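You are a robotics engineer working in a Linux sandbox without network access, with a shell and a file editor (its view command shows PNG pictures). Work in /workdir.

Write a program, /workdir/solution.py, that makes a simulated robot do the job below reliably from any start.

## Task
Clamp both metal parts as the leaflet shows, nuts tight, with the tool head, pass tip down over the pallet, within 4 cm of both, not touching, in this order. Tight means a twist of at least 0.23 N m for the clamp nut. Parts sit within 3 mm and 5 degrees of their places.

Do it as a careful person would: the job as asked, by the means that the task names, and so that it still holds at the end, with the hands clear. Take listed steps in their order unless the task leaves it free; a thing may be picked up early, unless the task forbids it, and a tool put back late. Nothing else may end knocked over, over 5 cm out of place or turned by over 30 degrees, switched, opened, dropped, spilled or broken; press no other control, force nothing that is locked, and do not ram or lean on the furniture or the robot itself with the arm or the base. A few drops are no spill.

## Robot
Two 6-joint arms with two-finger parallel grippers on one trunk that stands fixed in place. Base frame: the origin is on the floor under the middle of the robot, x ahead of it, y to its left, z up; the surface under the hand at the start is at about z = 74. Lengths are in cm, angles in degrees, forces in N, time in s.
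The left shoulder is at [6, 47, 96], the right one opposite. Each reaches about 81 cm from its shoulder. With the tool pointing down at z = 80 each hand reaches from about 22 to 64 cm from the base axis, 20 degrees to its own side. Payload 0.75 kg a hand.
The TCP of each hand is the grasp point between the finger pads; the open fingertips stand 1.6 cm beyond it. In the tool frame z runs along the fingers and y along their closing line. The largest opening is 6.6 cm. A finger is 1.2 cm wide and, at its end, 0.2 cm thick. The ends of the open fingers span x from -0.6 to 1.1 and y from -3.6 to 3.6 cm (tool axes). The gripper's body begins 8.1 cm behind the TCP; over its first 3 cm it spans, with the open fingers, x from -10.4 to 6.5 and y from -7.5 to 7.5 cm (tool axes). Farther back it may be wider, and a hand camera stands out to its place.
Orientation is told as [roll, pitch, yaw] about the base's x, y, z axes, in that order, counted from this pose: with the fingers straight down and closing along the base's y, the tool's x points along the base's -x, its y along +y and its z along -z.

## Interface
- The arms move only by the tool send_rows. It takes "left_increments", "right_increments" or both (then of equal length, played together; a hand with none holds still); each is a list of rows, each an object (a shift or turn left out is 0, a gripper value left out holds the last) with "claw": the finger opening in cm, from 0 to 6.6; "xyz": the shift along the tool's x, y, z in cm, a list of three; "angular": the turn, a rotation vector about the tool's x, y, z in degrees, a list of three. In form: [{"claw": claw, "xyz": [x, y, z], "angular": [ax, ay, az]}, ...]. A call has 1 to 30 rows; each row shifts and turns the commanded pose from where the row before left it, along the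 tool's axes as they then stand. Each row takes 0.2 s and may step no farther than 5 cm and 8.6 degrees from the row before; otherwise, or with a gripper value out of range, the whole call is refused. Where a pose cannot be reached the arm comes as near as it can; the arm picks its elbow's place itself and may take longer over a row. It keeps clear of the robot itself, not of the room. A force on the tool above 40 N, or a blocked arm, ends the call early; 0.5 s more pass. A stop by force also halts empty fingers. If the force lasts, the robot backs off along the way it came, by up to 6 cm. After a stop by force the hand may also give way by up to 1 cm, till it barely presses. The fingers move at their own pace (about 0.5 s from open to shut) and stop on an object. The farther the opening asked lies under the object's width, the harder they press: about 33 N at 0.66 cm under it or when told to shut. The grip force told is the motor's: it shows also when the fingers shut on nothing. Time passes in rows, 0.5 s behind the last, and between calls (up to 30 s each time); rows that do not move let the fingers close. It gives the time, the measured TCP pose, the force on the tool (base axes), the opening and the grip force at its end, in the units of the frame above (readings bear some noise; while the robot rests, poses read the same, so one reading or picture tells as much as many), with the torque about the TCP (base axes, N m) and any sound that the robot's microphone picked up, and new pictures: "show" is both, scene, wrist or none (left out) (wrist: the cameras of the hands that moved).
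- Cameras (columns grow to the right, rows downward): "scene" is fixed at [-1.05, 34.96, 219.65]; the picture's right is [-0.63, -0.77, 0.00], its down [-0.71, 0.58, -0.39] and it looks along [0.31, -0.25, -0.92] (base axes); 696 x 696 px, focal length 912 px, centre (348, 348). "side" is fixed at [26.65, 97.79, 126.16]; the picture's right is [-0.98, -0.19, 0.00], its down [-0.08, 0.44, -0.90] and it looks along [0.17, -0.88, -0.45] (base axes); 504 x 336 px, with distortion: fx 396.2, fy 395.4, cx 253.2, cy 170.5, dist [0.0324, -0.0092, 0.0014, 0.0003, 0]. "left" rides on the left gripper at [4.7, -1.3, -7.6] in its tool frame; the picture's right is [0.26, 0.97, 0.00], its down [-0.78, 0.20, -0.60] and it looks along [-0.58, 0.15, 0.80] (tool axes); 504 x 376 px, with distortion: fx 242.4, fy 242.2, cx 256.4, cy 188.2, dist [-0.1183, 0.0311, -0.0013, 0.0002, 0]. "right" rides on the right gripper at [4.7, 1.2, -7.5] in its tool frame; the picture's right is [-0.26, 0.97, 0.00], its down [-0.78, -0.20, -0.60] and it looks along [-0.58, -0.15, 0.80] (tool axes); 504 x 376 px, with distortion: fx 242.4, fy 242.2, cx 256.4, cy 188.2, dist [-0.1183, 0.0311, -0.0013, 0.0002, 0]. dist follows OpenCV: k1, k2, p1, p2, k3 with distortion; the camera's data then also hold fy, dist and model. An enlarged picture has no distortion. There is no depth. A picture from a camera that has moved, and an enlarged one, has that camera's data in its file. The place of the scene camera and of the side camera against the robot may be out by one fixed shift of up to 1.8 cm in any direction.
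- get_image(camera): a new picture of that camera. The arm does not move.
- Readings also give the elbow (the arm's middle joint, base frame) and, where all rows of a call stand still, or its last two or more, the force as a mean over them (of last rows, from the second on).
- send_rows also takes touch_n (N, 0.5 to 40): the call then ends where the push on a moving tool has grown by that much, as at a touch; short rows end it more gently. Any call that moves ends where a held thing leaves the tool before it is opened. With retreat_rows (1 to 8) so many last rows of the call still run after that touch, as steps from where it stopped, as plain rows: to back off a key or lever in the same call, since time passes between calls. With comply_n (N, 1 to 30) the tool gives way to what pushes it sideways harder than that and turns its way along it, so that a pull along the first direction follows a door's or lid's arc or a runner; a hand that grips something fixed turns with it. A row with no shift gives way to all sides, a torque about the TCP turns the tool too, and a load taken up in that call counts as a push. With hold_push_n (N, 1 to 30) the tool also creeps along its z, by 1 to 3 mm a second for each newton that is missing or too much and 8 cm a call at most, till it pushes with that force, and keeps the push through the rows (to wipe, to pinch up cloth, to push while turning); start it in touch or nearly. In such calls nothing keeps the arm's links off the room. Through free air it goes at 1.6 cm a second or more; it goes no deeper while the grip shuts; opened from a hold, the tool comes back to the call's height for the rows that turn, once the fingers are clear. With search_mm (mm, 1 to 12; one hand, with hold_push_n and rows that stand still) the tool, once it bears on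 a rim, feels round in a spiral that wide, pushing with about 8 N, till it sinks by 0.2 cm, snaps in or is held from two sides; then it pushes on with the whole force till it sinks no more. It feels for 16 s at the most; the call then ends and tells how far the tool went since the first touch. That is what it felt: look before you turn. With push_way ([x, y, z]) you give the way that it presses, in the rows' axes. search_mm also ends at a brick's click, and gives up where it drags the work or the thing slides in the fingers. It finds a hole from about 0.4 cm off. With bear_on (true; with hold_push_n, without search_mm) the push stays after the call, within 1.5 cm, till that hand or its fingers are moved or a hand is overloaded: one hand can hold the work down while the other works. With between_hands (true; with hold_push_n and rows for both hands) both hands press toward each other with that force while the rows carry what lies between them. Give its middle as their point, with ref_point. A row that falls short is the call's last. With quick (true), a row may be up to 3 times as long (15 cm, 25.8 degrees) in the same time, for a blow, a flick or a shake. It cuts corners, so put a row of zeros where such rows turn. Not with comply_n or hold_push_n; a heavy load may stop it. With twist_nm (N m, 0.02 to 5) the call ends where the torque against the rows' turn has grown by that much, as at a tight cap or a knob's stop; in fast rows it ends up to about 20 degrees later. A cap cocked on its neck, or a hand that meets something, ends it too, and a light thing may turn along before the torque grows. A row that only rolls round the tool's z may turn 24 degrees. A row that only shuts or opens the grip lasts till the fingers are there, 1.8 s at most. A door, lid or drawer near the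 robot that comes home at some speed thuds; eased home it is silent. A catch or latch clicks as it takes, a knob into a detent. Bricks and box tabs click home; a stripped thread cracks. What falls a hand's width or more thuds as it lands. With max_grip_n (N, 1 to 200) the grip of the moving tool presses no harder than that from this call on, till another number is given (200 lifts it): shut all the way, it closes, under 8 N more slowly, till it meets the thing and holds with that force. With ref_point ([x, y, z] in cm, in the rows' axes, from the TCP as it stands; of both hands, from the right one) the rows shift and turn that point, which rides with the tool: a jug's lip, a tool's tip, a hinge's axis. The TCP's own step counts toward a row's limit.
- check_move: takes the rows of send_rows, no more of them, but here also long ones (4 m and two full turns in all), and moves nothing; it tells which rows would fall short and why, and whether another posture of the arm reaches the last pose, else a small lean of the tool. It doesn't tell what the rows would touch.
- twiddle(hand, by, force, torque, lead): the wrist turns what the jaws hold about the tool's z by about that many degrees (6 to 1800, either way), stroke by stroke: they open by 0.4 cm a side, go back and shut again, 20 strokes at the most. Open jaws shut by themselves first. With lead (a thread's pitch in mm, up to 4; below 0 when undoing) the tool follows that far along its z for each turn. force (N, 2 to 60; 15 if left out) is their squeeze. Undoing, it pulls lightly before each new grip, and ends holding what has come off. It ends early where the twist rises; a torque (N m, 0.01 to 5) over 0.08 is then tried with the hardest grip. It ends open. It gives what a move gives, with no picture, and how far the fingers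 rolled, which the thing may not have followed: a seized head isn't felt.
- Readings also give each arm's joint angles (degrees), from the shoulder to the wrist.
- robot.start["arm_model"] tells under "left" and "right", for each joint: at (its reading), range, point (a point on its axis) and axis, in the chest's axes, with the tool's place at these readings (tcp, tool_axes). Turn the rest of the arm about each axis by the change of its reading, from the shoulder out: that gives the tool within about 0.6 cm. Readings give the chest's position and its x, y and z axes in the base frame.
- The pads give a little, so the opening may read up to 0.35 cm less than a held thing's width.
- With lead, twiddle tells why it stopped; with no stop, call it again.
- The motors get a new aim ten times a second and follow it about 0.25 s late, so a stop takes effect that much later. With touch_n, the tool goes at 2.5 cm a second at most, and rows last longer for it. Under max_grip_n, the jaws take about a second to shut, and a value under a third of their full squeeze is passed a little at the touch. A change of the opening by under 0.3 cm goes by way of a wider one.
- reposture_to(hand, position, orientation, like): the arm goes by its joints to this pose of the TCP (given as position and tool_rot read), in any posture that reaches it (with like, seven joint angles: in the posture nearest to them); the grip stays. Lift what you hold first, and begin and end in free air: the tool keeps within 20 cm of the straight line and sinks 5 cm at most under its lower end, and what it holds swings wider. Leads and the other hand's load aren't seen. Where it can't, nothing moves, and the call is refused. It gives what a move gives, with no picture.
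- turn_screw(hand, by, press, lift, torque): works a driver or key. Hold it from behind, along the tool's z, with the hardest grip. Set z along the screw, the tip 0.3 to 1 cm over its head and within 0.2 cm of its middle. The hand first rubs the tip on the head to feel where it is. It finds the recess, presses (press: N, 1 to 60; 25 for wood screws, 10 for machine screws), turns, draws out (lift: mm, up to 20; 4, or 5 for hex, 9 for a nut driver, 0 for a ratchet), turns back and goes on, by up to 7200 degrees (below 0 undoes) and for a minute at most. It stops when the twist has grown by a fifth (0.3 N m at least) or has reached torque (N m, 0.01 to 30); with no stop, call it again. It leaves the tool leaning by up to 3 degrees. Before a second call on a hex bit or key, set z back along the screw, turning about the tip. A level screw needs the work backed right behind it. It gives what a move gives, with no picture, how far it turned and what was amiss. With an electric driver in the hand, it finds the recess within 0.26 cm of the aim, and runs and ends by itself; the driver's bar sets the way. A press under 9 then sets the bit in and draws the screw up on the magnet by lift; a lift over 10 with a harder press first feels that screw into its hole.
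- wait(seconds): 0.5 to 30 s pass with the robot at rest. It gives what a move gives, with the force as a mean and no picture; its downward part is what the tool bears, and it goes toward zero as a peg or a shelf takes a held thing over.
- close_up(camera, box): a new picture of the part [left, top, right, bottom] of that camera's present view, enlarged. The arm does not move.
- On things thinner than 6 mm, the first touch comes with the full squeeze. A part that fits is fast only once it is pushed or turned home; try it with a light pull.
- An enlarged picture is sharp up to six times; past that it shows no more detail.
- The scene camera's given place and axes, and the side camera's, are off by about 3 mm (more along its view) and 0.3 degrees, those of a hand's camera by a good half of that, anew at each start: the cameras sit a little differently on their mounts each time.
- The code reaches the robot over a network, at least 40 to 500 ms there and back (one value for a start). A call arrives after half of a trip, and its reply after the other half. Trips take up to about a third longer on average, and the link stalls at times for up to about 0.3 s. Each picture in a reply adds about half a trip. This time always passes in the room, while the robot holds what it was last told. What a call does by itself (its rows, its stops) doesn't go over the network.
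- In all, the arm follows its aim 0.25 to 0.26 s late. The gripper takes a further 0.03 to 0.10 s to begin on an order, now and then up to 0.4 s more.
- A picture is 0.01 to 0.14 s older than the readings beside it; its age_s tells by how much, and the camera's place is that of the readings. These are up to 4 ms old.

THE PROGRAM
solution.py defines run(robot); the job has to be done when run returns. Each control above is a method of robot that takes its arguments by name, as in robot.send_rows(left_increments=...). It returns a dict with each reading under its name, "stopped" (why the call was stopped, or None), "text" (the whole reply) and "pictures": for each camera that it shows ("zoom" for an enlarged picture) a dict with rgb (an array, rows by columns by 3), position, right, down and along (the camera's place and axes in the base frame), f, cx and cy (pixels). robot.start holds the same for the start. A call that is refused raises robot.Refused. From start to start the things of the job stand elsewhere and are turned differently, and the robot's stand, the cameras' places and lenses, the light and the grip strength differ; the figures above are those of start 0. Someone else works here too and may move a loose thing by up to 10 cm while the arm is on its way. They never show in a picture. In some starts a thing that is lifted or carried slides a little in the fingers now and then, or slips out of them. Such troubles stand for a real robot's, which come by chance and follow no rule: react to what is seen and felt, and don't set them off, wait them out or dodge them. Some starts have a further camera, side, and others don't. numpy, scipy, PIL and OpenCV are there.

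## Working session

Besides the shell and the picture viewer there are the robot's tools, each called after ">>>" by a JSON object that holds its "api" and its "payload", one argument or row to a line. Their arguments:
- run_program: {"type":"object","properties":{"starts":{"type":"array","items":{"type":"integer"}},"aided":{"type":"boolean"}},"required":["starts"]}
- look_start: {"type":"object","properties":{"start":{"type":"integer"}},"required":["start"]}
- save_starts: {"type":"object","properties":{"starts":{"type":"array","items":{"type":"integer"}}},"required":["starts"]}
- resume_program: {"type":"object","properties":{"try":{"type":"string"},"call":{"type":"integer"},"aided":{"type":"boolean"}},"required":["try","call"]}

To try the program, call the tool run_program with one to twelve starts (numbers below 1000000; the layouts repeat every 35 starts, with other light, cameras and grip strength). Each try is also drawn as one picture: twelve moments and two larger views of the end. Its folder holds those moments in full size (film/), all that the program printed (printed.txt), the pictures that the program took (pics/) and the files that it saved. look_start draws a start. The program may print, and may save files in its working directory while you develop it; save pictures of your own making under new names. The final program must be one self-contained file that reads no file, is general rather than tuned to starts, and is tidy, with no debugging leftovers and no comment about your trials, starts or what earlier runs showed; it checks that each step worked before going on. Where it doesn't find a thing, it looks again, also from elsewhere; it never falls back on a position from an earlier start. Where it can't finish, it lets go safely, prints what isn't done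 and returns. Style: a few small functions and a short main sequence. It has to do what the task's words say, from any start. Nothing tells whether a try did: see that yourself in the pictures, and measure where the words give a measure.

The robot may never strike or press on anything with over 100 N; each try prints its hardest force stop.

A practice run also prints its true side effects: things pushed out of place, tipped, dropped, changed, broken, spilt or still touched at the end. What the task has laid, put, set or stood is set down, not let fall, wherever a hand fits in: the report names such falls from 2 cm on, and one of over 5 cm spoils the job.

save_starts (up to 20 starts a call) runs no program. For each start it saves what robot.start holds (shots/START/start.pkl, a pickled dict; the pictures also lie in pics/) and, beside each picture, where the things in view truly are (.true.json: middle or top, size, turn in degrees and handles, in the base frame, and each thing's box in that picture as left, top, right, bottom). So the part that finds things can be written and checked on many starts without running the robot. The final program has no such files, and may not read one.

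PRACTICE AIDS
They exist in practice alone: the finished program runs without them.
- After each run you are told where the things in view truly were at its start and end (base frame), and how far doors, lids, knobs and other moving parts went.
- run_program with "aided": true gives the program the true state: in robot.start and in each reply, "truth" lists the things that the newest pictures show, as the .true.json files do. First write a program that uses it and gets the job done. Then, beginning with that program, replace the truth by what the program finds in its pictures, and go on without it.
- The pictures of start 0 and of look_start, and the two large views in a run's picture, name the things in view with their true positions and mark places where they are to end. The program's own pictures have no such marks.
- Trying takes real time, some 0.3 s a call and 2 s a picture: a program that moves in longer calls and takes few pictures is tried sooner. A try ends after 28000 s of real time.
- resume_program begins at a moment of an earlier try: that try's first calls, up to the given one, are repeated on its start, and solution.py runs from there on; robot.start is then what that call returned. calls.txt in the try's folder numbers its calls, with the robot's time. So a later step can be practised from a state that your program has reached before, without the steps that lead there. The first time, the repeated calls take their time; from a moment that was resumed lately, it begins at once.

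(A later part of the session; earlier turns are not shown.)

```bash
cd /workdir; cat src/a_geometry.py src/a_z_note.py src/b_shape.py src/c_models.py
```

```text
"""Set up a machining pallet as its leaflet shows, then pass the tool head over it.

The hand cameras do all the measuring: drawn models of the pallet and the parts are fitted to the edges in
their pictures. Lengths are in cm, angles in degrees, and a pose is a 4 x 4 matrix or a stack of them.
"""
import copy
import itertools
from dataclasses import dataclass, field

import cv2
import numpy as np
from scipy.spatial import ConvexHull
from scipy.spatial.transform import Rotation

cv2.setNumThreads(1)
TABLE = 74.0
UP = np.array([0.0, 0.0, 1.0])


class Failed(Exception):
    """A step did not work."""


# ---------------------------------------------------------------- poses

def stack(*parts):
    return np.stack(np.broadcast_arrays(*parts), -1).astype(float)


def pose(position=(0, 0, 0), rotation=np.eye(3)):
    matrix = np.zeros(np.broadcast_shapes(np.shape(position)[:-1], np.shape(rotation)[:-2]) + (4, 4))
    matrix[..., :3, :3], matrix[..., :3, 3], matrix[..., 3, 3] = rotation, position, 1
    return matrix


def shift(x=0.0, y=0.0, z=0.0):
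    return pose(stack(x, y, z))


def turn(x=0.0, y=0.0, z=0.0):
    """The pose that turns by this rotation vector."""
    vector = np.radians(stack(x, y, z))
    return pose(rotation=Rotation.from_rotvec(vector.reshape(-1, 3)).as_matrix().reshape(vector.shape + (3,)))


def turn_of(matrix):
    vectors = Rotation.from_matrix(matrix[..., :3, :3].reshape(-1, 3, 3)).as_rotvec()
    return np.degrees(vectors).reshape(matrix.shape[:-2] + (3,))


def spot(matrix):
    return matrix[..., :3, 3]


def axis(matrix, index):
    return matrix[..., :3, index]


def inverse(matrix):
    return pose(rotation=np.swapaxes(matrix[..., :3, :3], -1, -2)) @ pose(-spot(matrix))


def apply(matrix, points):
    points = np.asarray(points, float)
    return points @ np.swapaxes(matrix[..., :3, :3], -1, -2) + (spot(matrix)[..., None, :] if points.ndim > 1
                                                                else spot(matrix))


def about(pivot, motion):
    """The motion (three shifts, three turns) taken about a pivot."""
    return pose(pivot + motion[..., :3]) @ turn(*np.moveaxis(motion[..., 3:], -1, 0)) @ pose(-pivot)


def blend(start, end, shares):
    """Poses on the straight way from one pose to another."""
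    motion = np.r_[spot(end) - spot(start), turn_of(end @ inverse(start))]
    return about(spot(start), np.outer(shares, motion)) @ start


def length(vectors):
    return np.linalg.norm(vectors, axis=-1)


def unit(vectors):
    return np.asarray(vectors, float) / np.maximum(length(vectors), 1e-9)[..., None]


def dot(a, b):
    return np.sum(a * b, -1)


def angle(a, b):
    return np.degrees(np.arccos(np.clip(dot(unit(a), unit(b)), -1, 1)))


def heading(vector):
    return np.degrees(np.arctan2(vector[..., 1], vector[..., 0]))


def wrap(degrees):
    return (degrees + 180) % 360 - 180


def distance(a, b):
    return length(spot(a) - spot(b))


def turn_between(a, b):
    return length(turn_of(inverse(a) @ b))


# DEV-BEGIN
import os, pickle, time, sys, types, traceback
__name__ = 'sol'
NOTES = {'n': 0, 'calls': 0, 't': 0.0}


def note(*words, view=None, items=()):
    def text(w):
        if isinstance(w, np.ndarray):
            return np.array2string(w, precision=2, suppress_small=True, floatmode='fixed')
        return f'{w:.2f}' if isinstance(w, (float, np.floating)) else str(w)
    tag = ''
    if view is not None and not os.environ.get('NOPICS'):
        NOTES['n'] += 1
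        tag = f' #{NOTES["n"]}'
        im = np.ascontiguousarray(view.rgb[:, :, ::-1])
        for k, (sh, pl) in enumerate(items):
            for p in view.edges(sh, pl)[1]:
                cv2.circle(im, tuple(int(round(c)) for c in p * 16), 9, [(0, 255, 0), (0, 0, 255), (255, 255, 0)][k % 3], -1, cv2.LINE_AA, 4)
        cv2.putText(im, f'{NOTES["n"]} {words[0]} {text(words[1]) if len(words) > 1 else ""}', (3, 14), 0, .5, (0, 255, 255))
        os.makedirs('dbg', exist_ok=True)
        cv2.imwrite(f'dbg/{NOTES["n"]:03d}.jpg', im, [cv2.IMWRITE_JPEG_QUALITY, 90])
        pickle.dump(dict(png=cv2.imencode('.png', view.rgb)[1], f=view.f, centre=view.centre, camera=view.camera, blockers=view.blockers, items=items, words=words), open(f'dbg/{NOTES["n"]:03d}.pkl', 'wb')) if NOTES.get('keep') else None
    with open('log.txt', 'a') as f:
        f.write(f'[{NOTES["calls"]} {NOTES["t"]:.0f}s] ' + ' '.join(text(w) for w in words) + tag + '\n')


class Recorder:
    def __init__(self, robot):
        self.robot, self.start, self.Refused = robot, robot.start, robot.Refused
        self.file = open('calls.pkl', 'wb')
        self.dump('start', {}, robot.start)

    def dump(self, name, kw, reply):
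        slim = dict(reply)
        slim['pictures'] = {k: dict(v, rgb=cv2.imencode('.png', v['rgb'])[1]) for k, v in reply.get('pictures', {}).items()}
        pickle.dump((name, kw, slim), self.file)
        self.file.flush()

    def __getattr__(self, name):
        def call(**kw):
            reply = getattr(self.robot, name)(**kw)
            NOTES['calls'] += 1
            NOTES['t'] = reply.get('time_s', NOTES['t'])
            self.dump(name, kw, reply)
            return reply
        return call


def publish():
    module = types.ModuleType('sol')
    module.__dict__.update(globals())
    sys.modules['sol'] = module


def guarded(function):
    def run(robot):
        publish()
        open('log.txt', 'w').close()
        start = time.process_time()
        try:
            function(Recorder(robot))
        except Exception as error:
            note(traceback.format_exc())
            print('ERR', repr(error)[:100])
        note('cpu', time.process_time() - start)
    return run
# DEV-END


# ---------------------------------------------------------------- shapes

class Shape:
    """A rigid thing, made of convex solids, with the edges that a camera can see on it."""

    def __init__(self, spacing=0.25):
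        self.spacing = spacing
        self.points, self.tangents = np.zeros((0, 3)), np.zeros((0, 3))
        self.cones, self.solids, self.corners = [], [], []

    def _edge(self, points, tangents):
        self.points = np.vstack([self.points, points])
        self.tangents = np.vstack([self.tangents, np.broadcast_to(unit(tangents), points.shape)])
        return self

    def line(self, *corners, closed=False):
        corners = np.array(corners + corners[:closed], float)
        for a, b in zip(corners, corners[1:]):
            count = max(1, round(np.linalg.norm(b - a) / self.spacing))
            self._edge(a + (b - a) * ((np.arange(count) + 0.5) / count)[:, None], b - a)
        return self

    def ring(self, radius, z, x=0.0, y=0.0):
        a = np.linspace(0, 2 * np.pi, max(14, round(2 * np.pi * radius / self.spacing)), endpoint=False)
        return self._edge(stack(x + radius * np.cos(a), y + radius * np.sin(a), z), stack(-np.sin(a), np.cos(a), 0))

    def solid(self, corners):
        corners = np.array(corners, float)
        self.corners.append(corners)
        self.solids.append(np.unique(ConvexHull(corners).equations.round(4), axis=0))
        return self

    def box(self, xs, ys, zs):
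        return self.solid(list(itertools.product(xs, ys, zs)))

    def cone(self, r0, z0, r1, z1, x=0.0, y=0.0, outline=True):
        a = np.linspace(0, 2 * np.pi, 16, endpoint=False)
        if outline:
            self.cones.append((r0, z0, r1, z1, x, y))
        return self.solid(np.vstack([stack(x + r * np.cos(a), y + r * np.sin(a), z) for r, z in ((r0, z0), (r1, z1))]))

    def hides(self, points, eye, margin=-0.02):
        """Which of the points the shape hides from the eye."""
        hidden = np.zeros(len(points), bool)
        for planes in self.solids:
            start = points @ planes[:, :3].T + planes[:, 3] - margin
            rate = (planes[:, :3] @ eye + planes[:, 3] - margin) - start
            with np.errstate(divide='ignore', invalid='ignore'):
                at = -start / rate
            enters = np.where(rate < 0, at, 0).max(1, initial=0)
            leaves = np.where(rate >= 0, at, 1).min(1, initial=1)
            hidden |= enters < leaves
        return hidden

    def extent(self):
        return np.vstack(self.corners)

    def gap(self, points):
        """About how far each point lies outside the shape."""
        return np.min([(points @ planes[:, :3].T + planes[:, 3]).max(1) for planes in self.solids], axis=0)

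    def edges(self, eye):
        """Points and directions of the edges and outlines that show from the eye."""
        points, tangents = [self.points], [self.tangents]
        for r0, z0, r1, z1, x, y in self.cones:
            dx, dy, dz = eye - (x, y, z0)
            cosine = (r0 + (r1 - r0) / (z1 - z0) * dz) / max(np.hypot(dx, dy), 1e-6)
            if abs(cosine) < 1:
                count = max(2, round((z1 - z0) / self.spacing))
                for a in np.arctan2(dy, dx) + np.arccos(cosine) * np.array([-1, 1]):
                    low, high = (stack(x + r * np.cos(a), y + r * np.sin(a), z) for r, z in ((r0, z0), (r1, z1)))
                    points.append(low + (high - low) * ((np.arange(count) + 0.5) / count)[:, None])
                    tangents.append(np.tile(unit(high - low), (count, 1)))
        points, tangents = np.vstack(points), np.vstack(tangents)
        shown = ~self.hides(points, eye)
        return points[shown], tangents[shown]


# ---------------------------------------------------------------- the things of the job

BOARD, DECK, STUD_TOP, LEDGE = 0.8, 3.0, 7.6, 1.4
STUDS, PIN_HOLES, POST_HOLES, HUB_PIN, INSERT_MIDDLE = (-13.7, 2.1, 13.7), (-8.8, -2.8), (-16.7, 16.7), 7.9, -5.8


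def pallet_shape():
    shape = Shape(0.4)
    ends = [-19.2, *(x + side for x in STUDS for side in (-0.52, 0.52)), 19.2]
    for x0, x1 in zip(ends[::2], ends[1::2]):
        shape.box((x0, x1), (-6.5, 6.5), (0, DECK))
        shape.line((x0, -6.5, DECK), (x1, -6.5, DECK), (x1, 6.5, DECK), (x0, 6.5, DECK), closed=True)
    shape.spacing = 0.2
    for x in PIN_HOLES + POST_HOLES:
        shape.ring(0.65 if x in PIN_HOLES else 0.55, DECK, x)
    for x in STUDS:
        shape.cone(0.39, DECK, 0.39, STUD_TOP - 0.15, x).ring(0.3, STUD_TOP, x)
    return shape.cone(0.8, DECK, 0.8, DECK + 1.05, HUB_PIN).ring(0.65, DECK + 1.2, HUB_PIN)


def pin_shape():
    shape = Shape(0.12).cone(0.6, 0.18, 0.6, 2.42).ring(0.6, 0.18).ring(0.6, 2.42).ring(0.42, 0).ring(0.42, 2.6)
    return shape.cone(0.42, 0, 0.6, 0.18, outline=False).cone(0.6, 2.42, 0.42, 2.6, outline=False)


def post_shape():
    shape = Shape(0.15).cone(1.1, 1.2, 1.1, 2.52).ring(1.1, 1.2).ring(1.1, 2.52).ring(1.02, 2.6)
    return shape.cone(0.5, 0.15, 0.5, 1.2).ring(0.5, 0.15).ring(0.35, 0).cone(0.35, 0, 0.5, 0.15, outline=False)


def nut_shape():
    shape = Shape(0.15).cone(1.39, 1.4, 1.39, 2.55).ring(1.37, 1.45).ring(1.37, 2.55).ring(0.43, 2.6)
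    return shape.cone(0.85, 0, 0.85, 1.4).ring(0.85, 0.03).ring(0.45, 0)


def hub_shape():
    shape = Shape(0.3).cone(4.2, 0, 4.2, 1.34).ring(4.2, 0).ring(4.17, 1.37)
    return shape.cone(2.6, LEDGE, 2.6, 3.7).ring(2.6, 3.7).ring(2.5, 3.8).ring(2.1, 3.8)


def insert_shape():
    shape = Shape(0.3).box((-6.3, 6.3), (-2.7, 2.7), (0, LEDGE))
    arc = [(y, 2.75 - 0.75 * (y / 2.7) ** 2) for y in np.linspace(-2.7, 2.7, 7)]
    shape.solid([(x, y, z) for x in (-4.5, 4.5) for y, z in arc + [(-2.7, LEDGE), (2.7, LEDGE)]])
    shape.solid([(x, y * side, z) for x in (-4.0, 4.0) for side in (-1, 1) for y, z in ((2.5, 2), (2, 3.2), (0.7, 3.7))])
    shape.line((-6.3, -2.7, 0), (6.3, -2.7, 0), (6.3, 2.7, 0), (-6.3, 2.7, 0), closed=True)
    for s in (-1, 1):
        shape.line((4.5 * s, -2.7, LEDGE), (6.3 * s, -2.7, LEDGE), (6.3 * s, 2.7, LEDGE), (4.5 * s, 2.7, LEDGE))
        shape.line(*((4.5 * s, y, z) for y, z in arc)).line((-4.5, 2.7 * s, 2), (4.5, 2.7 * s, 2))
        for y in (-2.7, 2.7):
            shape.line((6.3 * s, y, 0), (6.3 * s, y, LEDGE))
    return shape


def strap_shape(tail):
    """A strap with its slot at the origin and its nose along x; the short one has a nose at both ends."""
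    back = [(-tail, 1.2)] if tail > 3 else [(-1.6, 1.2), (-tail, 0.55)]
    side = [(-tail, 0), (2.9, 0), (2.9, 0.55), (1.6, 1.2)] + back
    shape = Shape(0.2).solid([(x, y, z) for x, z in side for y in (-1.2, 1.2)])
    for y in (-1.2, 1.2):
        shape.line(*((x, y, z) for x, z in side), closed=True)
    for x, z in side:
        shape.line((x, -1.2, z), (x, 1.2, z))
    quarter = [(0.66, 0.17), (0.57, 0.39), (0.35, 0.48)]
    half = quarter + [(-x, y) for x, y in quarter[::-1]]
    for z in (0, 1.2):
        shape.line(*((x * s, y * s, z) for s in (1, -1) for x, y in half), closed=True)
    return shape


def tool_shape():
    """The tool head with its tip at the origin."""
    shape = Shape(0.25).cone(0.38, 0.1, 0.4, 3.5).cone(1.4, 3.8, 1.4, 5.5).cone(1.25, 5.5, 1.25, 8.2)
    shape.cone(2.3, 8.2, 2.3, 9.7).cone(1.59, 9.7, 0.89, 14.5)
    return shape.ring(1.4, 3.8).ring(1.4, 5.5).ring(2.3, 8.25).ring(2.3, 9.65).ring(0.89, 14.5)


def board_shape(for_clamps):
    """The rim, the label and the holders of one of the two blue boards."""
    shape = Shape(0.6).box((-5, 5), (-14.8, -14), (BOARD - 0.2, BOARD))
    shape.line((-10, -15, BOARD), (10, -15, BOARD), (10, 15, BOARD), (-10, 15, BOARD), closed=True)
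    shape.spacing = 0.25
    shape.line((-5, -14, BOARD), (5, -14, BOARD))
    posts = [(1.05, 2.0, *at) for at in ((-6.2, 11.5), (-6.2, 5), (-1.2, -10.5), (4.8, -10.5))]
    if for_clamps:
        posts = [(2.05, 6.6, -2.1, 10.5)] + [(0.35, 1.8, 6, y) for y in (2.5, -4, -10.5)]
        for y in (2.5, -4, -10.5):
            shape.box((-6.2, -2.2), (y - 0.8, y + 0.8), (BOARD, 1.2))
            shape.line((-6.2, y - 0.8, 1.2), (-2.2, y - 0.8, 1.2), (-2.2, y + 0.8, 1.2), (-6.2, y + 0.8, 1.2), closed=True)
    for radius, top, x, y in posts:
        shape.cone(radius, BOARD, radius, top, x, y).ring(radius, top, x, y)
    return shape


def leaflet_shape():
    """The leaflet, with the middle of its front foot at the origin."""
    shape = Shape(0.6).solid([(x, y, z) for x, z in ((0, 0), (14.8, 26.5), (19.3, 0)) for y in (-21, 21)])
    return shape.line((14.8, -21, 26.5), (0, -21, 0), (0, 21, 0), (14.8, 21, 26.5))


def finger_section(width, back):
    """The corners of both fingers' cross-sections this far behind their tips, in the tool's frame."""
    inner, outer, far = width / 2 + 0.098 * back, width / 2 + 0.17 + 0.448 * min(back, 5.5), -0.2 - 0.357 * back
    return np.array([[(x, y * side, 1.6 - back) for x, y in
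                      ((far, inner), (0.8 + 0.3 * back, inner), (0.8 + 0.195 * back, outer), (far, outer))]
                     for side in (-1, 1)])


def hand_shape(width):
    shape = Shape(0.1)
    for tip, middle, wide, root in zip(*(finger_section(width, back) for back in (0, 3, 5.5, 8))):
        shape.solid([*tip, *wide, *root]).line(*tip, closed=True)
        for a, b in zip(tip, middle):
            shape.line(a, b)
    return shape


PALLET, LEAFLET, BOARDS = pallet_shape(), leaflet_shape(), (board_shape(False), board_shape(True))
PLATE = Shape().box((-10, 10), (-15, 15), (0, BOARD))
```

```bash
cd /workdir; cat src/d_view.py src/e_arm.py
```

```text
# ---------------------------------------------------------------- pictures and fitting

class View:
    """A picture without distortion, where its camera stood, and the things that stood in the way."""

    def __init__(self, picture, camera, blockers=()):
        self.camera, self.blockers = camera, list(blockers)
        self.f, self.centre = picture['f'], np.array([picture['cx'], picture['cy']]) - 0.5
        self.rgb = picture['rgb']
        self.size = np.array(self.rgb.shape[1::-1])
        light = np.log(self.rgb.astype(np.float32) + 14)
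        red, green, blue = cv2.split(light)
        self.tones = cv2.GaussianBlur(cv2.merge([(red + green + blue) / 3, red - blue, green - (red + blue) / 2]),
                                      (0, 0), 0.7)

    @property
    def eye(self):
        return self.camera[:3, 3]

    def within(self, frame):
        """The same view, with all its poses told in this frame."""
        view, back = copy.copy(self), inverse(frame)
        view.camera = back @ self.camera
        view.blockers = [(shape, back @ place, margin) for shape, place, margin in self.blockers]
        return view

    def scaled(self, factor):
        view = copy.copy(self)
        view.f, view.centre = self.f * factor, (self.centre + 0.5) * factor - 0.5
        view.size = np.ceil(self.size * factor).astype(int)
        return view

    def centred(self, point, size):
        """The same camera with a square picture of about this size round a point."""
        view = copy.copy(self)
        view.size = np.full(2, int(size) // 2 * 2 + 1)
        view.centre = self.centre - self.project(point) + view.size // 2
        return view

    def project(self, points):
        local = apply(inverse(self.camera), points)
        return self.centre + self.f * local[..., :2] / np.maximum(local[..., 2:], 1e-3)

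    def on_level(self, pixels, z):
        """Where the rays through these pixels come down to the height z."""
        flat = (np.asarray(pixels, float) - self.centre) / self.f
        rays = np.concatenate([flat, np.ones_like(flat[..., :1])], -1) @ self.camera[:3, :3].T
        return self.eye + rays * (z - self.eye[2]) / np.minimum(rays[..., 2:], -1e-3)

    def sample(self, image, pixels):
        grid = np.ascontiguousarray(pixels, np.float32).reshape(len(pixels), -1, 2)
        values = cv2.remap(image, grid, None, cv2.INTER_LINEAR, borderMode=cv2.BORDER_REPLICATE)
        return values.reshape(pixels.shape[:-1] + image.shape[2:])

    def sees(self, points):
        pixels = self.project(points)
        seen = ((pixels > 2) & (pixels < self.size - 3)).all(1)
        for shape, place, margin in self.blockers:
            back = inverse(place)
            seen[seen] = ~shape.hides(apply(back, points[seen]), apply(back, self.eye), margin)
        return seen

    def outline(self, shape, place, mask=None, flat=False):
        """A mask of the pixels that the shape covers, or with each solid pressed flat against its top."""
        mask = np.zeros(self.size[::-1], np.uint8) if mask is None else mask
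        for corners in shape.corners:
            points = apply(place, corners)
            if flat:
                points[:, 2] = points[:, 2].max()
            if ((points - self.eye) @ axis(self.camera, 2)).min() > 0.3:
                pixels = np.clip(self.project(points), -4000, 4000)
                cv2.fillConvexPoly(mask, cv2.convexHull(np.round(pixels).astype(np.int32)), 1)
        return mask

    def open_pixels(self, margin):
        """A mask of the pixels that nothing known stands before."""
        mask = np.zeros(self.size[::-1], np.uint8)
        for shape, place, _ in self.blockers:
            self.outline(shape, place, mask)
        return 1 - cv2.dilate(mask, np.ones((2 * margin + 1,) * 2))

    def chart(self, image, grid):
        """The image's values at a grid of points, and which of them it shows."""
        pixels = self.project(grid)
        inside = ((pixels > 1) & (pixels < self.size - 2)).all(-1)
        return self.sample(image, pixels), inside & (self.sample(self.open_pixels(6), pixels) > 0)

    def edges(self, shape, place):
        """The shape's edge points that show here: in the shape's frame, as pixels, and their normals."""
        points, tangents = shape.edges(apply(inverse(place), self.eye))
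        seen = self.sees(apply(place, points))
        points, tangents = points[seen], tangents[seen]
        pixels = self.project(apply(place, points))
        along = unit(self.project(apply(place, points + 0.01 * tangents)) - pixels)
        return points, pixels, along[:, ::-1] * (1, -1)

    def steps(self, pixels, normals, reach):
        """How clearly an edge lies across each normal, at whole pixels from -reach to reach along it."""
        offsets = np.arange(-reach - 1, reach + 2)[None, :, None]
        line = pixels[:, None] + offsets * normals[:, None]
        side = (normals[:, ::-1] * (1.2, -1.2))[:, None]
        left, middle, right = (self.sample(self.tones, line + k * side) for k in (-1, 0, 1))
        mean = (left + middle + right) / 3
        across = np.linalg.norm(mean[:, 2:] - mean[:, :-2], axis=2) / 2
        lengthwise = np.linalg.norm((right - left)[:, 1:-1], axis=2) / 2.4
        return across * across ** 2 / (across ** 2 + 2 * lengthwise ** 2 + 1e-9)

    def nearest_edges(self, pixels, normals, reach):
        """For each normal: the offset of the likeliest edge on it, and how clear that edge is (0 to 1)."""
        steps = self.steps(pixels, normals, int(reach) + 2)
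        before, here, after = steps[:, :-2], steps[:, 1:-1], steps[:, 2:]
        offsets = np.arange(here.shape[1]) - here.shape[1] // 2
        offsets = offsets + 0.5 * (after - before) / np.maximum(2 * here - before - after, 1e-6)
        clear = np.where((here >= before) & (here > after), here ** 2 / (here ** 2 + FAINT ** 2), 0)
        best = np.argmax(clear * here ** 0.3 * np.exp(-(offsets / reach) ** 2), axis=1)
        rows = np.arange(len(best))
        return np.clip(offsets[rows, best], -reach - 2, reach + 2), clear[rows, best]


FAINT = 0.025
REACHES, WIDE_REACHES = (8, 6, 4, 3, 2, 2, 1.5, 1.5), (16, 12, 9, 7, 5, 4, 3, 2.5, 2, 2)


def camera_of(picture):
    axes = np.column_stack([picture['right'], picture['down'], picture['along']])
    return pose(picture['position'], Rotation.from_matrix(axes).as_matrix())


@dataclass
class Fit:
    """A shape's fitted pose, the share of its edge points that found an edge, and their number."""
    place: np.ndarray
    support: float
    count: int
    information: np.ndarray = None
    pivot: np.ndarray = None


def fit(shape, place, views, spread, pivot=None, reaches=REACHES):
    """Move the shape till its edges lie on those in the views.

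    spread tells how far it may be off: three shifts and three turns about the pivot, in base axes.
    """
    pivot = place[:3, 3] if pivot is None else pivot
    prior = np.diag(1 / np.asarray(spread, float) ** 2)
    motion, information = np.zeros(6), np.zeros((6, 6))
    for reach in reaches:
        moved = about(pivot, motion) @ place
        rows = [edge_rows(shape, moved, view, pivot + motion[:3], reach) for view in views]
        slopes, offsets, clear = (np.concatenate(part) for part in zip(*rows))
        if len(offsets) < 6:
            return Fit(place, 0.0, len(offsets), information)
        step = np.zeros(6)
        trust = min(1.0, 60 / len(offsets)) / (0.25 * reach) ** 2
        for _ in range(4):
            weights = trust * clear / (1 + ((offsets - slopes @ step) / (0.5 * reach)) ** 2) ** 2
            information = (slopes.T * weights) @ slopes
            step = np.linalg.solve(information + prior, slopes.T @ (weights * offsets) - prior @ motion)
        motion += step
    support = np.mean(clear * np.exp(-((offsets - slopes @ step) / 1.2) ** 2))
    return Fit(about(pivot, motion) @ place, support, len(offsets), information)


def edge_rows(shape, place, view, pivot, reach):
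    """For each edge point: how a motion shifts it along its normal, how far off its edge is, and how clear."""
    points, pixels, normals = view.edges(shape, place)
    if not len(points):
        return np.zeros((0, 6)), np.zeros(0), np.zeros(0)
    points = apply(place, points)
    depth = (points - view.eye) @ view.camera[:3, 2]
    slant = -(normals * (pixels - view.centre)).sum(1) / view.f
    pull = np.c_[normals, slant] @ view.camera[:3, :3].T * (view.f / depth)[:, None]
    return (np.c_[pull, np.radians(np.cross(points - pivot, pull))], *view.nearest_edges(pixels, normals, reach))


def best_shifts(shape, place, view, reach, count=1):
    """The shifts in the picture, up to reach pixels, that lay the shape's edges best on the picture's."""
    _, pixels, normals = view.edges(shape, place)
    if len(pixels) < 6:
        return []
    keep = slice(None, None, max(1, len(pixels) // 200))
    pixels, normals = pixels[keep], normals[keep]
    stride = max(1.0, reach / 16)
    smooth = cv2.GaussianBlur(view.tones, (0, 0), 0.7 * stride)
    slope_x, slope_y = (cv2.Sobel(smooth, cv2.CV_32F, *order, scale=stride / 8) for order in ((1, 0), (0, 1)))
    line = np.arange(-reach, reach + 0.1, stride)
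    shifts = np.stack(np.meshgrid(line, line), -1).reshape(-1, 2)
    spots = pixels[:, None] + shifts
    gx, gy = view.sample(slope_x, spots), view.sample(slope_y, spots)
    across = ((gx * normals[:, None, :1] + gy * normals[:, None, 1:]) ** 2).sum(2)
    total = (gx ** 2 + gy ** 2).sum(2)
    score = ((2 * across - total) / (total + (1.5 * FAINT) ** 2)).mean(0).reshape(len(line), -1).astype(np.float32)
    peaks = np.flatnonzero(score == cv2.dilate(score, np.ones((5, 5))))
    return [(score.flat[k], shifts[k]) for k in peaks[np.argsort(-score.flat[peaks])][:count]]


def moved_in_view(view, place, pixels, level=True):
    """The pose moved so that it shows shifted by these pixels: along its level, or else across the view."""
    there = view.project(spot(place)) + pixels
    if level:
        return pose(view.on_level(there, place[2, 3]), place[:3, :3])
    depth = (spot(place) - view.eye) @ axis(view.camera, 2)
    return pose(view.camera[:3, :2] @ pixels * depth / view.f) @ place


def find_slabs(signs, grid, size, yaws):
    """Where a rectangle of this size lies best on the pluses of a chart, with minuses round it. Best first."""
    step = grid[1, 0, 0] - grid[0, 0, 0]
    line = np.arange(-24, 24.01, step)
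    found = []
    for yaw in yaws:
        local = np.abs(apply(turn(z=-yaw), stack(line[:, None], line[None], 0)))[..., :2]
        outside = np.max(local - np.array(size) / 2, -1)
        kernel = np.select([outside < 0, outside < 3], [1, -1]).astype(np.float32)
        score = cv2.filter2D(signs.astype(np.float32), -1, kernel, borderType=cv2.BORDER_CONSTANT)
        best = np.unravel_index(score.argmax(), score.shape)
        found.append((score[best] / np.abs(kernel).sum(), pose(grid[best]) @ turn(z=yaw)))
    return sorted(found, key=lambda item: -item[0])


# ---------------------------------------------------------------- arms

UPPER_ARM, FOREARM, WRIST, CRANK = 30.59, 30.0, 19.97, 11.3
LIMITS = np.array([[-170, 170], [-100, 67], [24, 165], [-120, 120], [12, 122], [-170, 170]])
MOUNTS = {'left': pose((4.712, -1.251, -7.471)) @ turn(-31.168, -23.956, 72.464),
          'right': pose((4.727, 1.252, -7.599)) @ turn(-25.667, -33.353, 100.806)}
OPEN = 6.6


def tool_at(shoulder, joints):
    """The tool's pose. The joints: waist, shoulder, elbow, forearm roll, wrist pitch, twist."""
    waist, lift, bend, roll, pitch, twist = np.moveaxis(joints, -1, 0)
    elbow = pose(shoulder) @ turn(z=waist) @ turn(y=lift + CRANK - 90) @ shift(x=UPPER_ARM) @ turn(y=bend - CRANK)
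    return elbow @ shift(x=FOREARM) @ turn(x=roll) @ turn(y=pitch) @ shift(x=WRIST) @ turn(x=twist) @ turn(y=90)


def posture(shoulder, tool):
    """The joints' angles, axes and places for a pose of the tool; beyond its reach the elbow is straight."""
    x, y, z = (axis(tool, k) for k in range(3))
    wrist = spot(tool) - WRIST * z
    arm = wrist - shoulder
    span = length(arm)
    slope = np.arcsin(arm[..., 2] / span)
    upper, fore = (np.arccos(np.clip((a * a + span * span - b * b) / (2 * a * span), -1, 1))
                   for a, b in ((UPPER_ARM, FOREARM), (FOREARM, UPPER_ARM)))
    out = unit(arm * (1, 1, 0))
    side = np.cross(UP, out)
    forearm = out * np.cos(fore - slope)[..., None] - UP * np.sin(fore - slope)[..., None]
    joints = stack(heading(arm), 90 - CRANK - np.degrees(slope + upper), np.degrees(upper + fore) + CRANK,
                   np.degrees(np.arctan2(dot(z, side), -dot(z, np.cross(forearm, side)))), angle(z, forearm),
                   np.degrees(np.arctan2(dot(forearm, y), -dot(forearm, x))))
    axes = stack(UP, side, side, forearm, unit(np.cross(forearm, z)), z)
    return joints, axes, stack(shoulder, shoulder, wrist - FOREARM * forearm, wrist, wrist, wrist)


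def read_pose(reply, side):
    rotation = Rotation.from_euler('xyz', reply[side + '_tool_rot'], degrees=True).as_matrix()
    return pose(reply[side + '_position'], rotation @ np.diag([-1.0, 1.0, -1.0]))


class Misreading:
    """How the hand truly lies against its reading. A Kalman filter learns it from views of the pallet.

    Its state: turns about the joints' axes at the tool, offsets of the joints, of the base and of the tool,
    and a rest that holds only near the pose of the last view.
    """
    SPREAD = np.array([1, 1.5, 1.5, 3.5, 1.5, 1.5] + [0.3] * 6 + [2, 2, 0.4, 0.4, 0.4, 3]
                      + [0.15] * 3 + [0.3] * 3 + [0.15] * 3 + [0.4] * 3)
    MIDDLE = np.array([45.0, 0.0, 80.0])

    def __init__(self, shoulder):
        self.shoulder, self.last = shoulder, np.eye(4)
        self.state, self.doubt = np.zeros(30), np.diag(self.SPREAD ** 2)

    def nearness(self, read):
        return np.exp(-distance(read, self.last) / 25 - turn_between(read, self.last) / 90)

    def slopes(self, read, nearness):
        _, axes, points = posture(self.shoulder, read)
        swing = np.radians(np.cross(axes, spot(read)[..., None] - points, axis=-2))
        own, none = read[..., :3, :3], 0 * read[..., :3, :3]
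        same = none + np.eye(3)
        lever = np.radians(np.cross(same, (spot(read) - self.MIDDLE)[..., None], axis=-2))
        near = same * np.asarray(nearness)[..., None, None]
        return np.block([[0 * axes, swing, same, lever, own, none, near, none],
                         [axes, axes, none, same, none, own, none, near]])

    def true(self, read):
        return about(spot(read), self.slopes(read, self.nearness(read)) @ self.state) @ read

    def reading(self, true, rounds=3):
        read = true
        for _ in range(rounds):
            read = read @ inverse(self.true(read)) @ true
        return read

    def spread(self, read):
        """How unsure the true pose is: three shifts and three turns."""
        nearness = self.nearness(read)
        slopes = self.slopes(read, nearness)
        return np.sqrt(np.diag(slopes @ self.doubt @ slopes.T) + (1 - nearness ** 2) * self.SPREAD[24:] ** 2)

    def drop_base_offset(self):
        """Forget the base's offset along the table, and tell how all that was seen moves with that."""
        offset = self.state[12:18] * (1, 1, 0, 0, 0, 1)
        self.state[12:18] -= offset
        return inverse(about(self.MIDDLE, offset))

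    def learn(self, read, true, information, pivot):
        """Take in that the hand truly lay there; the information is about its motion round the pivot."""
        keep = np.r_[np.ones(24), np.full(6, self.nearness(read))]
        self.state, self.last = self.state * keep, read
        self.doubt = self.doubt * np.outer(keep, keep) + np.diag((1 - keep ** 2) * self.SPREAD ** 2)
        believed = self.true(read)
        miss = np.r_[spot(true) - spot(believed), turn_of(true @ inverse(believed))]
        carry = np.eye(6)
        carry[:3, 3:] = np.radians(np.cross(np.eye(3), pivot - spot(believed))).T
        noise = np.linalg.inv(carry.T @ information @ carry + 1e-3 * np.eye(6)) + np.diag([0.02] * 3 + [0.06] * 3) ** 2
        slopes = self.slopes(read, 1.0)
        gain = self.doubt @ slopes.T @ np.linalg.inv(slopes @ self.doubt @ slopes.T + noise)
        self.state, self.doubt = self.state + gain @ miss, self.doubt - gain @ slopes @ self.doubt


class Arm:
    """One arm with its gripper and camera. Poses given to it are true ones; aim and read are the robot's."""

    def __init__(self, robot, side):
        self.robot, self.side = robot, side
        self.sign = 1 if side == 'left' else -1
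        self.shoulder = np.array([6.0, 47.0 * self.sign, 96.0])
        self.misreading, self.mount = Misreading(self.shoulder), MOUNTS[side]
        self.lens = robot.start['pictures'][side]
        self.take(robot.start)
        self.aim, self.slack = self.read, np.zeros(6)
        self.told_mount = inverse(self.read) @ camera_of(self.lens)

    def take(self, reply):
        self.reply, self.read = reply, read_pose(reply, self.side)
        self.width = reply[self.side + '_grip_width']

    @property
    def tool(self):
        return self.misreading.true(self.read)

    def joints(self, read):
        return posture(self.shoulder, read)[0]

    def lag(self, joints, slack):
        """How far the joints trail their aims; slack runs from -1 to 1 with the way they last moved."""
        load = length((spot(tool_at(self.shoulder, joints)) - self.shoulder)[..., :2])[..., None] / 20 - 1.55
        bias = np.array([0, 0, 0.1, 0, -0.1, 0]) + load * np.array([0, -0.55, 0, 0, 0, 0])
        return bias + slack * (np.array([0.17, 0.8, 0.35, 0.08, 0.15, 0.08]) + load * np.array([0, 0.3, 0, 0, 0, 0]))

    def play(self, aims, claw=None, **options):
        """Send the arm through these aims. Tells why it stopped, if it did."""
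        steps = []
        for before, after in zip([self.aim, *aims], aims):
            count = int(max(distance(before, after) / 4.8, turn_between(before, after) / 8.3)) + 1
            steps.extend(blend(before, after, np.arange(1, count + 1) / count))
        for first in range(0, len(steps), 30):
            batch = np.array(steps[first:first + 30])
            moves = inverse(np.array([self.aim, *batch[:-1]])) @ batch
            rows = [{'xyz': spot(move).tolist(), 'angular': turn_of(move).tolist()} for move in moves]
            if claw is not None:
                rows[0]['claw'] = float(np.clip(claw, 0, OPEN))
            self.take(self.robot.send_rows(**{self.side + '_increments': rows}, **options))
            self.aim = batch[-1]
            if self.reply['stopped']:
                self.aim, self.slack = self.read, np.zeros(6)
                return self.reply['stopped']
        return None

    def follow(self, path, claw=None, pressing=False, **options):
        """Move along a path of readings, leading each joint by its friction."""
        joints = self.joints(np.array([self.read, *path]))
        joints[:, 2] = np.maximum(joints[:, 2], LIMITS[2, 0] - 6)
        marks, slacks = joints[0], []
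        for now in joints[1:]:
            moved = np.abs(now - marks) > 0.07
            self.slack, marks = np.where(moved, np.sign(now - marks), self.slack), np.where(moved, now, marks)
            slacks.append(self.slack)
        aims = tool_at(self.shoulder, joints[1:] + self.lag(joints[1:], np.array(slacks)))
        stopped = self.play([*aims, aims[-1]], claw, **options)
        if not stopped and not pressing:
            self.resync()
        return stopped

    def resync(self):
        """With the hand in free air, its aim lies as far from its reading as the friction tells."""
        joints = self.joints(self.read)
        self.aim = tool_at(self.shoulder, joints + self.lag(joints, self.slack))

    def grip(self, width, **options):
        self.play([self.aim] * 3, width, **options)

    def swing(self, start, end, step=3.5):
        """Readings on the way that the joints take from one pose to another, the height changing evenly."""
        joints = self.joints(np.array([start, end]))
        shares = np.linspace(0, 1, 41)
        poses = tool_at(self.shoulder, joints[0] + np.outer(shares, joints[1] - joints[0]))
        pace = max(distance(poses[:-1], poses[1:]).max() / step, turn_between(poses[:-1], poses[1:]).max() / 7.5)
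        count = int(40 * pace) + 1
        shares = np.arange(1, count + 1) / count
        poses = tool_at(self.shoulder, joints[0] + np.outer(shares, joints[1] - joints[0]))
        poses[:, 2, 3] = start[2, 3] + shares * (end[2, 3] - start[2, 3])
        return poses

    def look(self, points=None, blockers=()):
        """A picture that these points fill, or the whole view."""
        size = np.array(self.lens['rgb'].shape[1::-1], float)
        low, high = np.zeros(2), size
        if points is not None:
            local = apply(inverse(self.tool @ self.mount), points)
            flat = local[:, :2] / np.maximum(local[:, 2:], 1)
            flat *= 1 + self.lens['dist'][0] * np.minimum(dot(flat, flat), 1)[:, None]
            pixels = np.clip(flat * self.lens['f'] + (self.lens['cx'], self.lens['cy']), 0, size)
            half = size / 2 * np.clip(np.max(np.ptp(pixels, axis=0) / size), 0.2, 1)
            low = np.clip((pixels.min(0) + pixels.max(0)) / 2 - half, 0, size - 2 * half)
            high = low + 2 * half
        picture = self.robot.close_up(camera=self.side, box=[int(c) for c in (*low, *high)])['pictures']['zoom']
        self.read = camera_of(picture) @ inverse(self.told_mount)
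        return View(picture, self.tool @ self.mount, [(hand_shape(self.width), self.tool, 0.1), *blockers])
```

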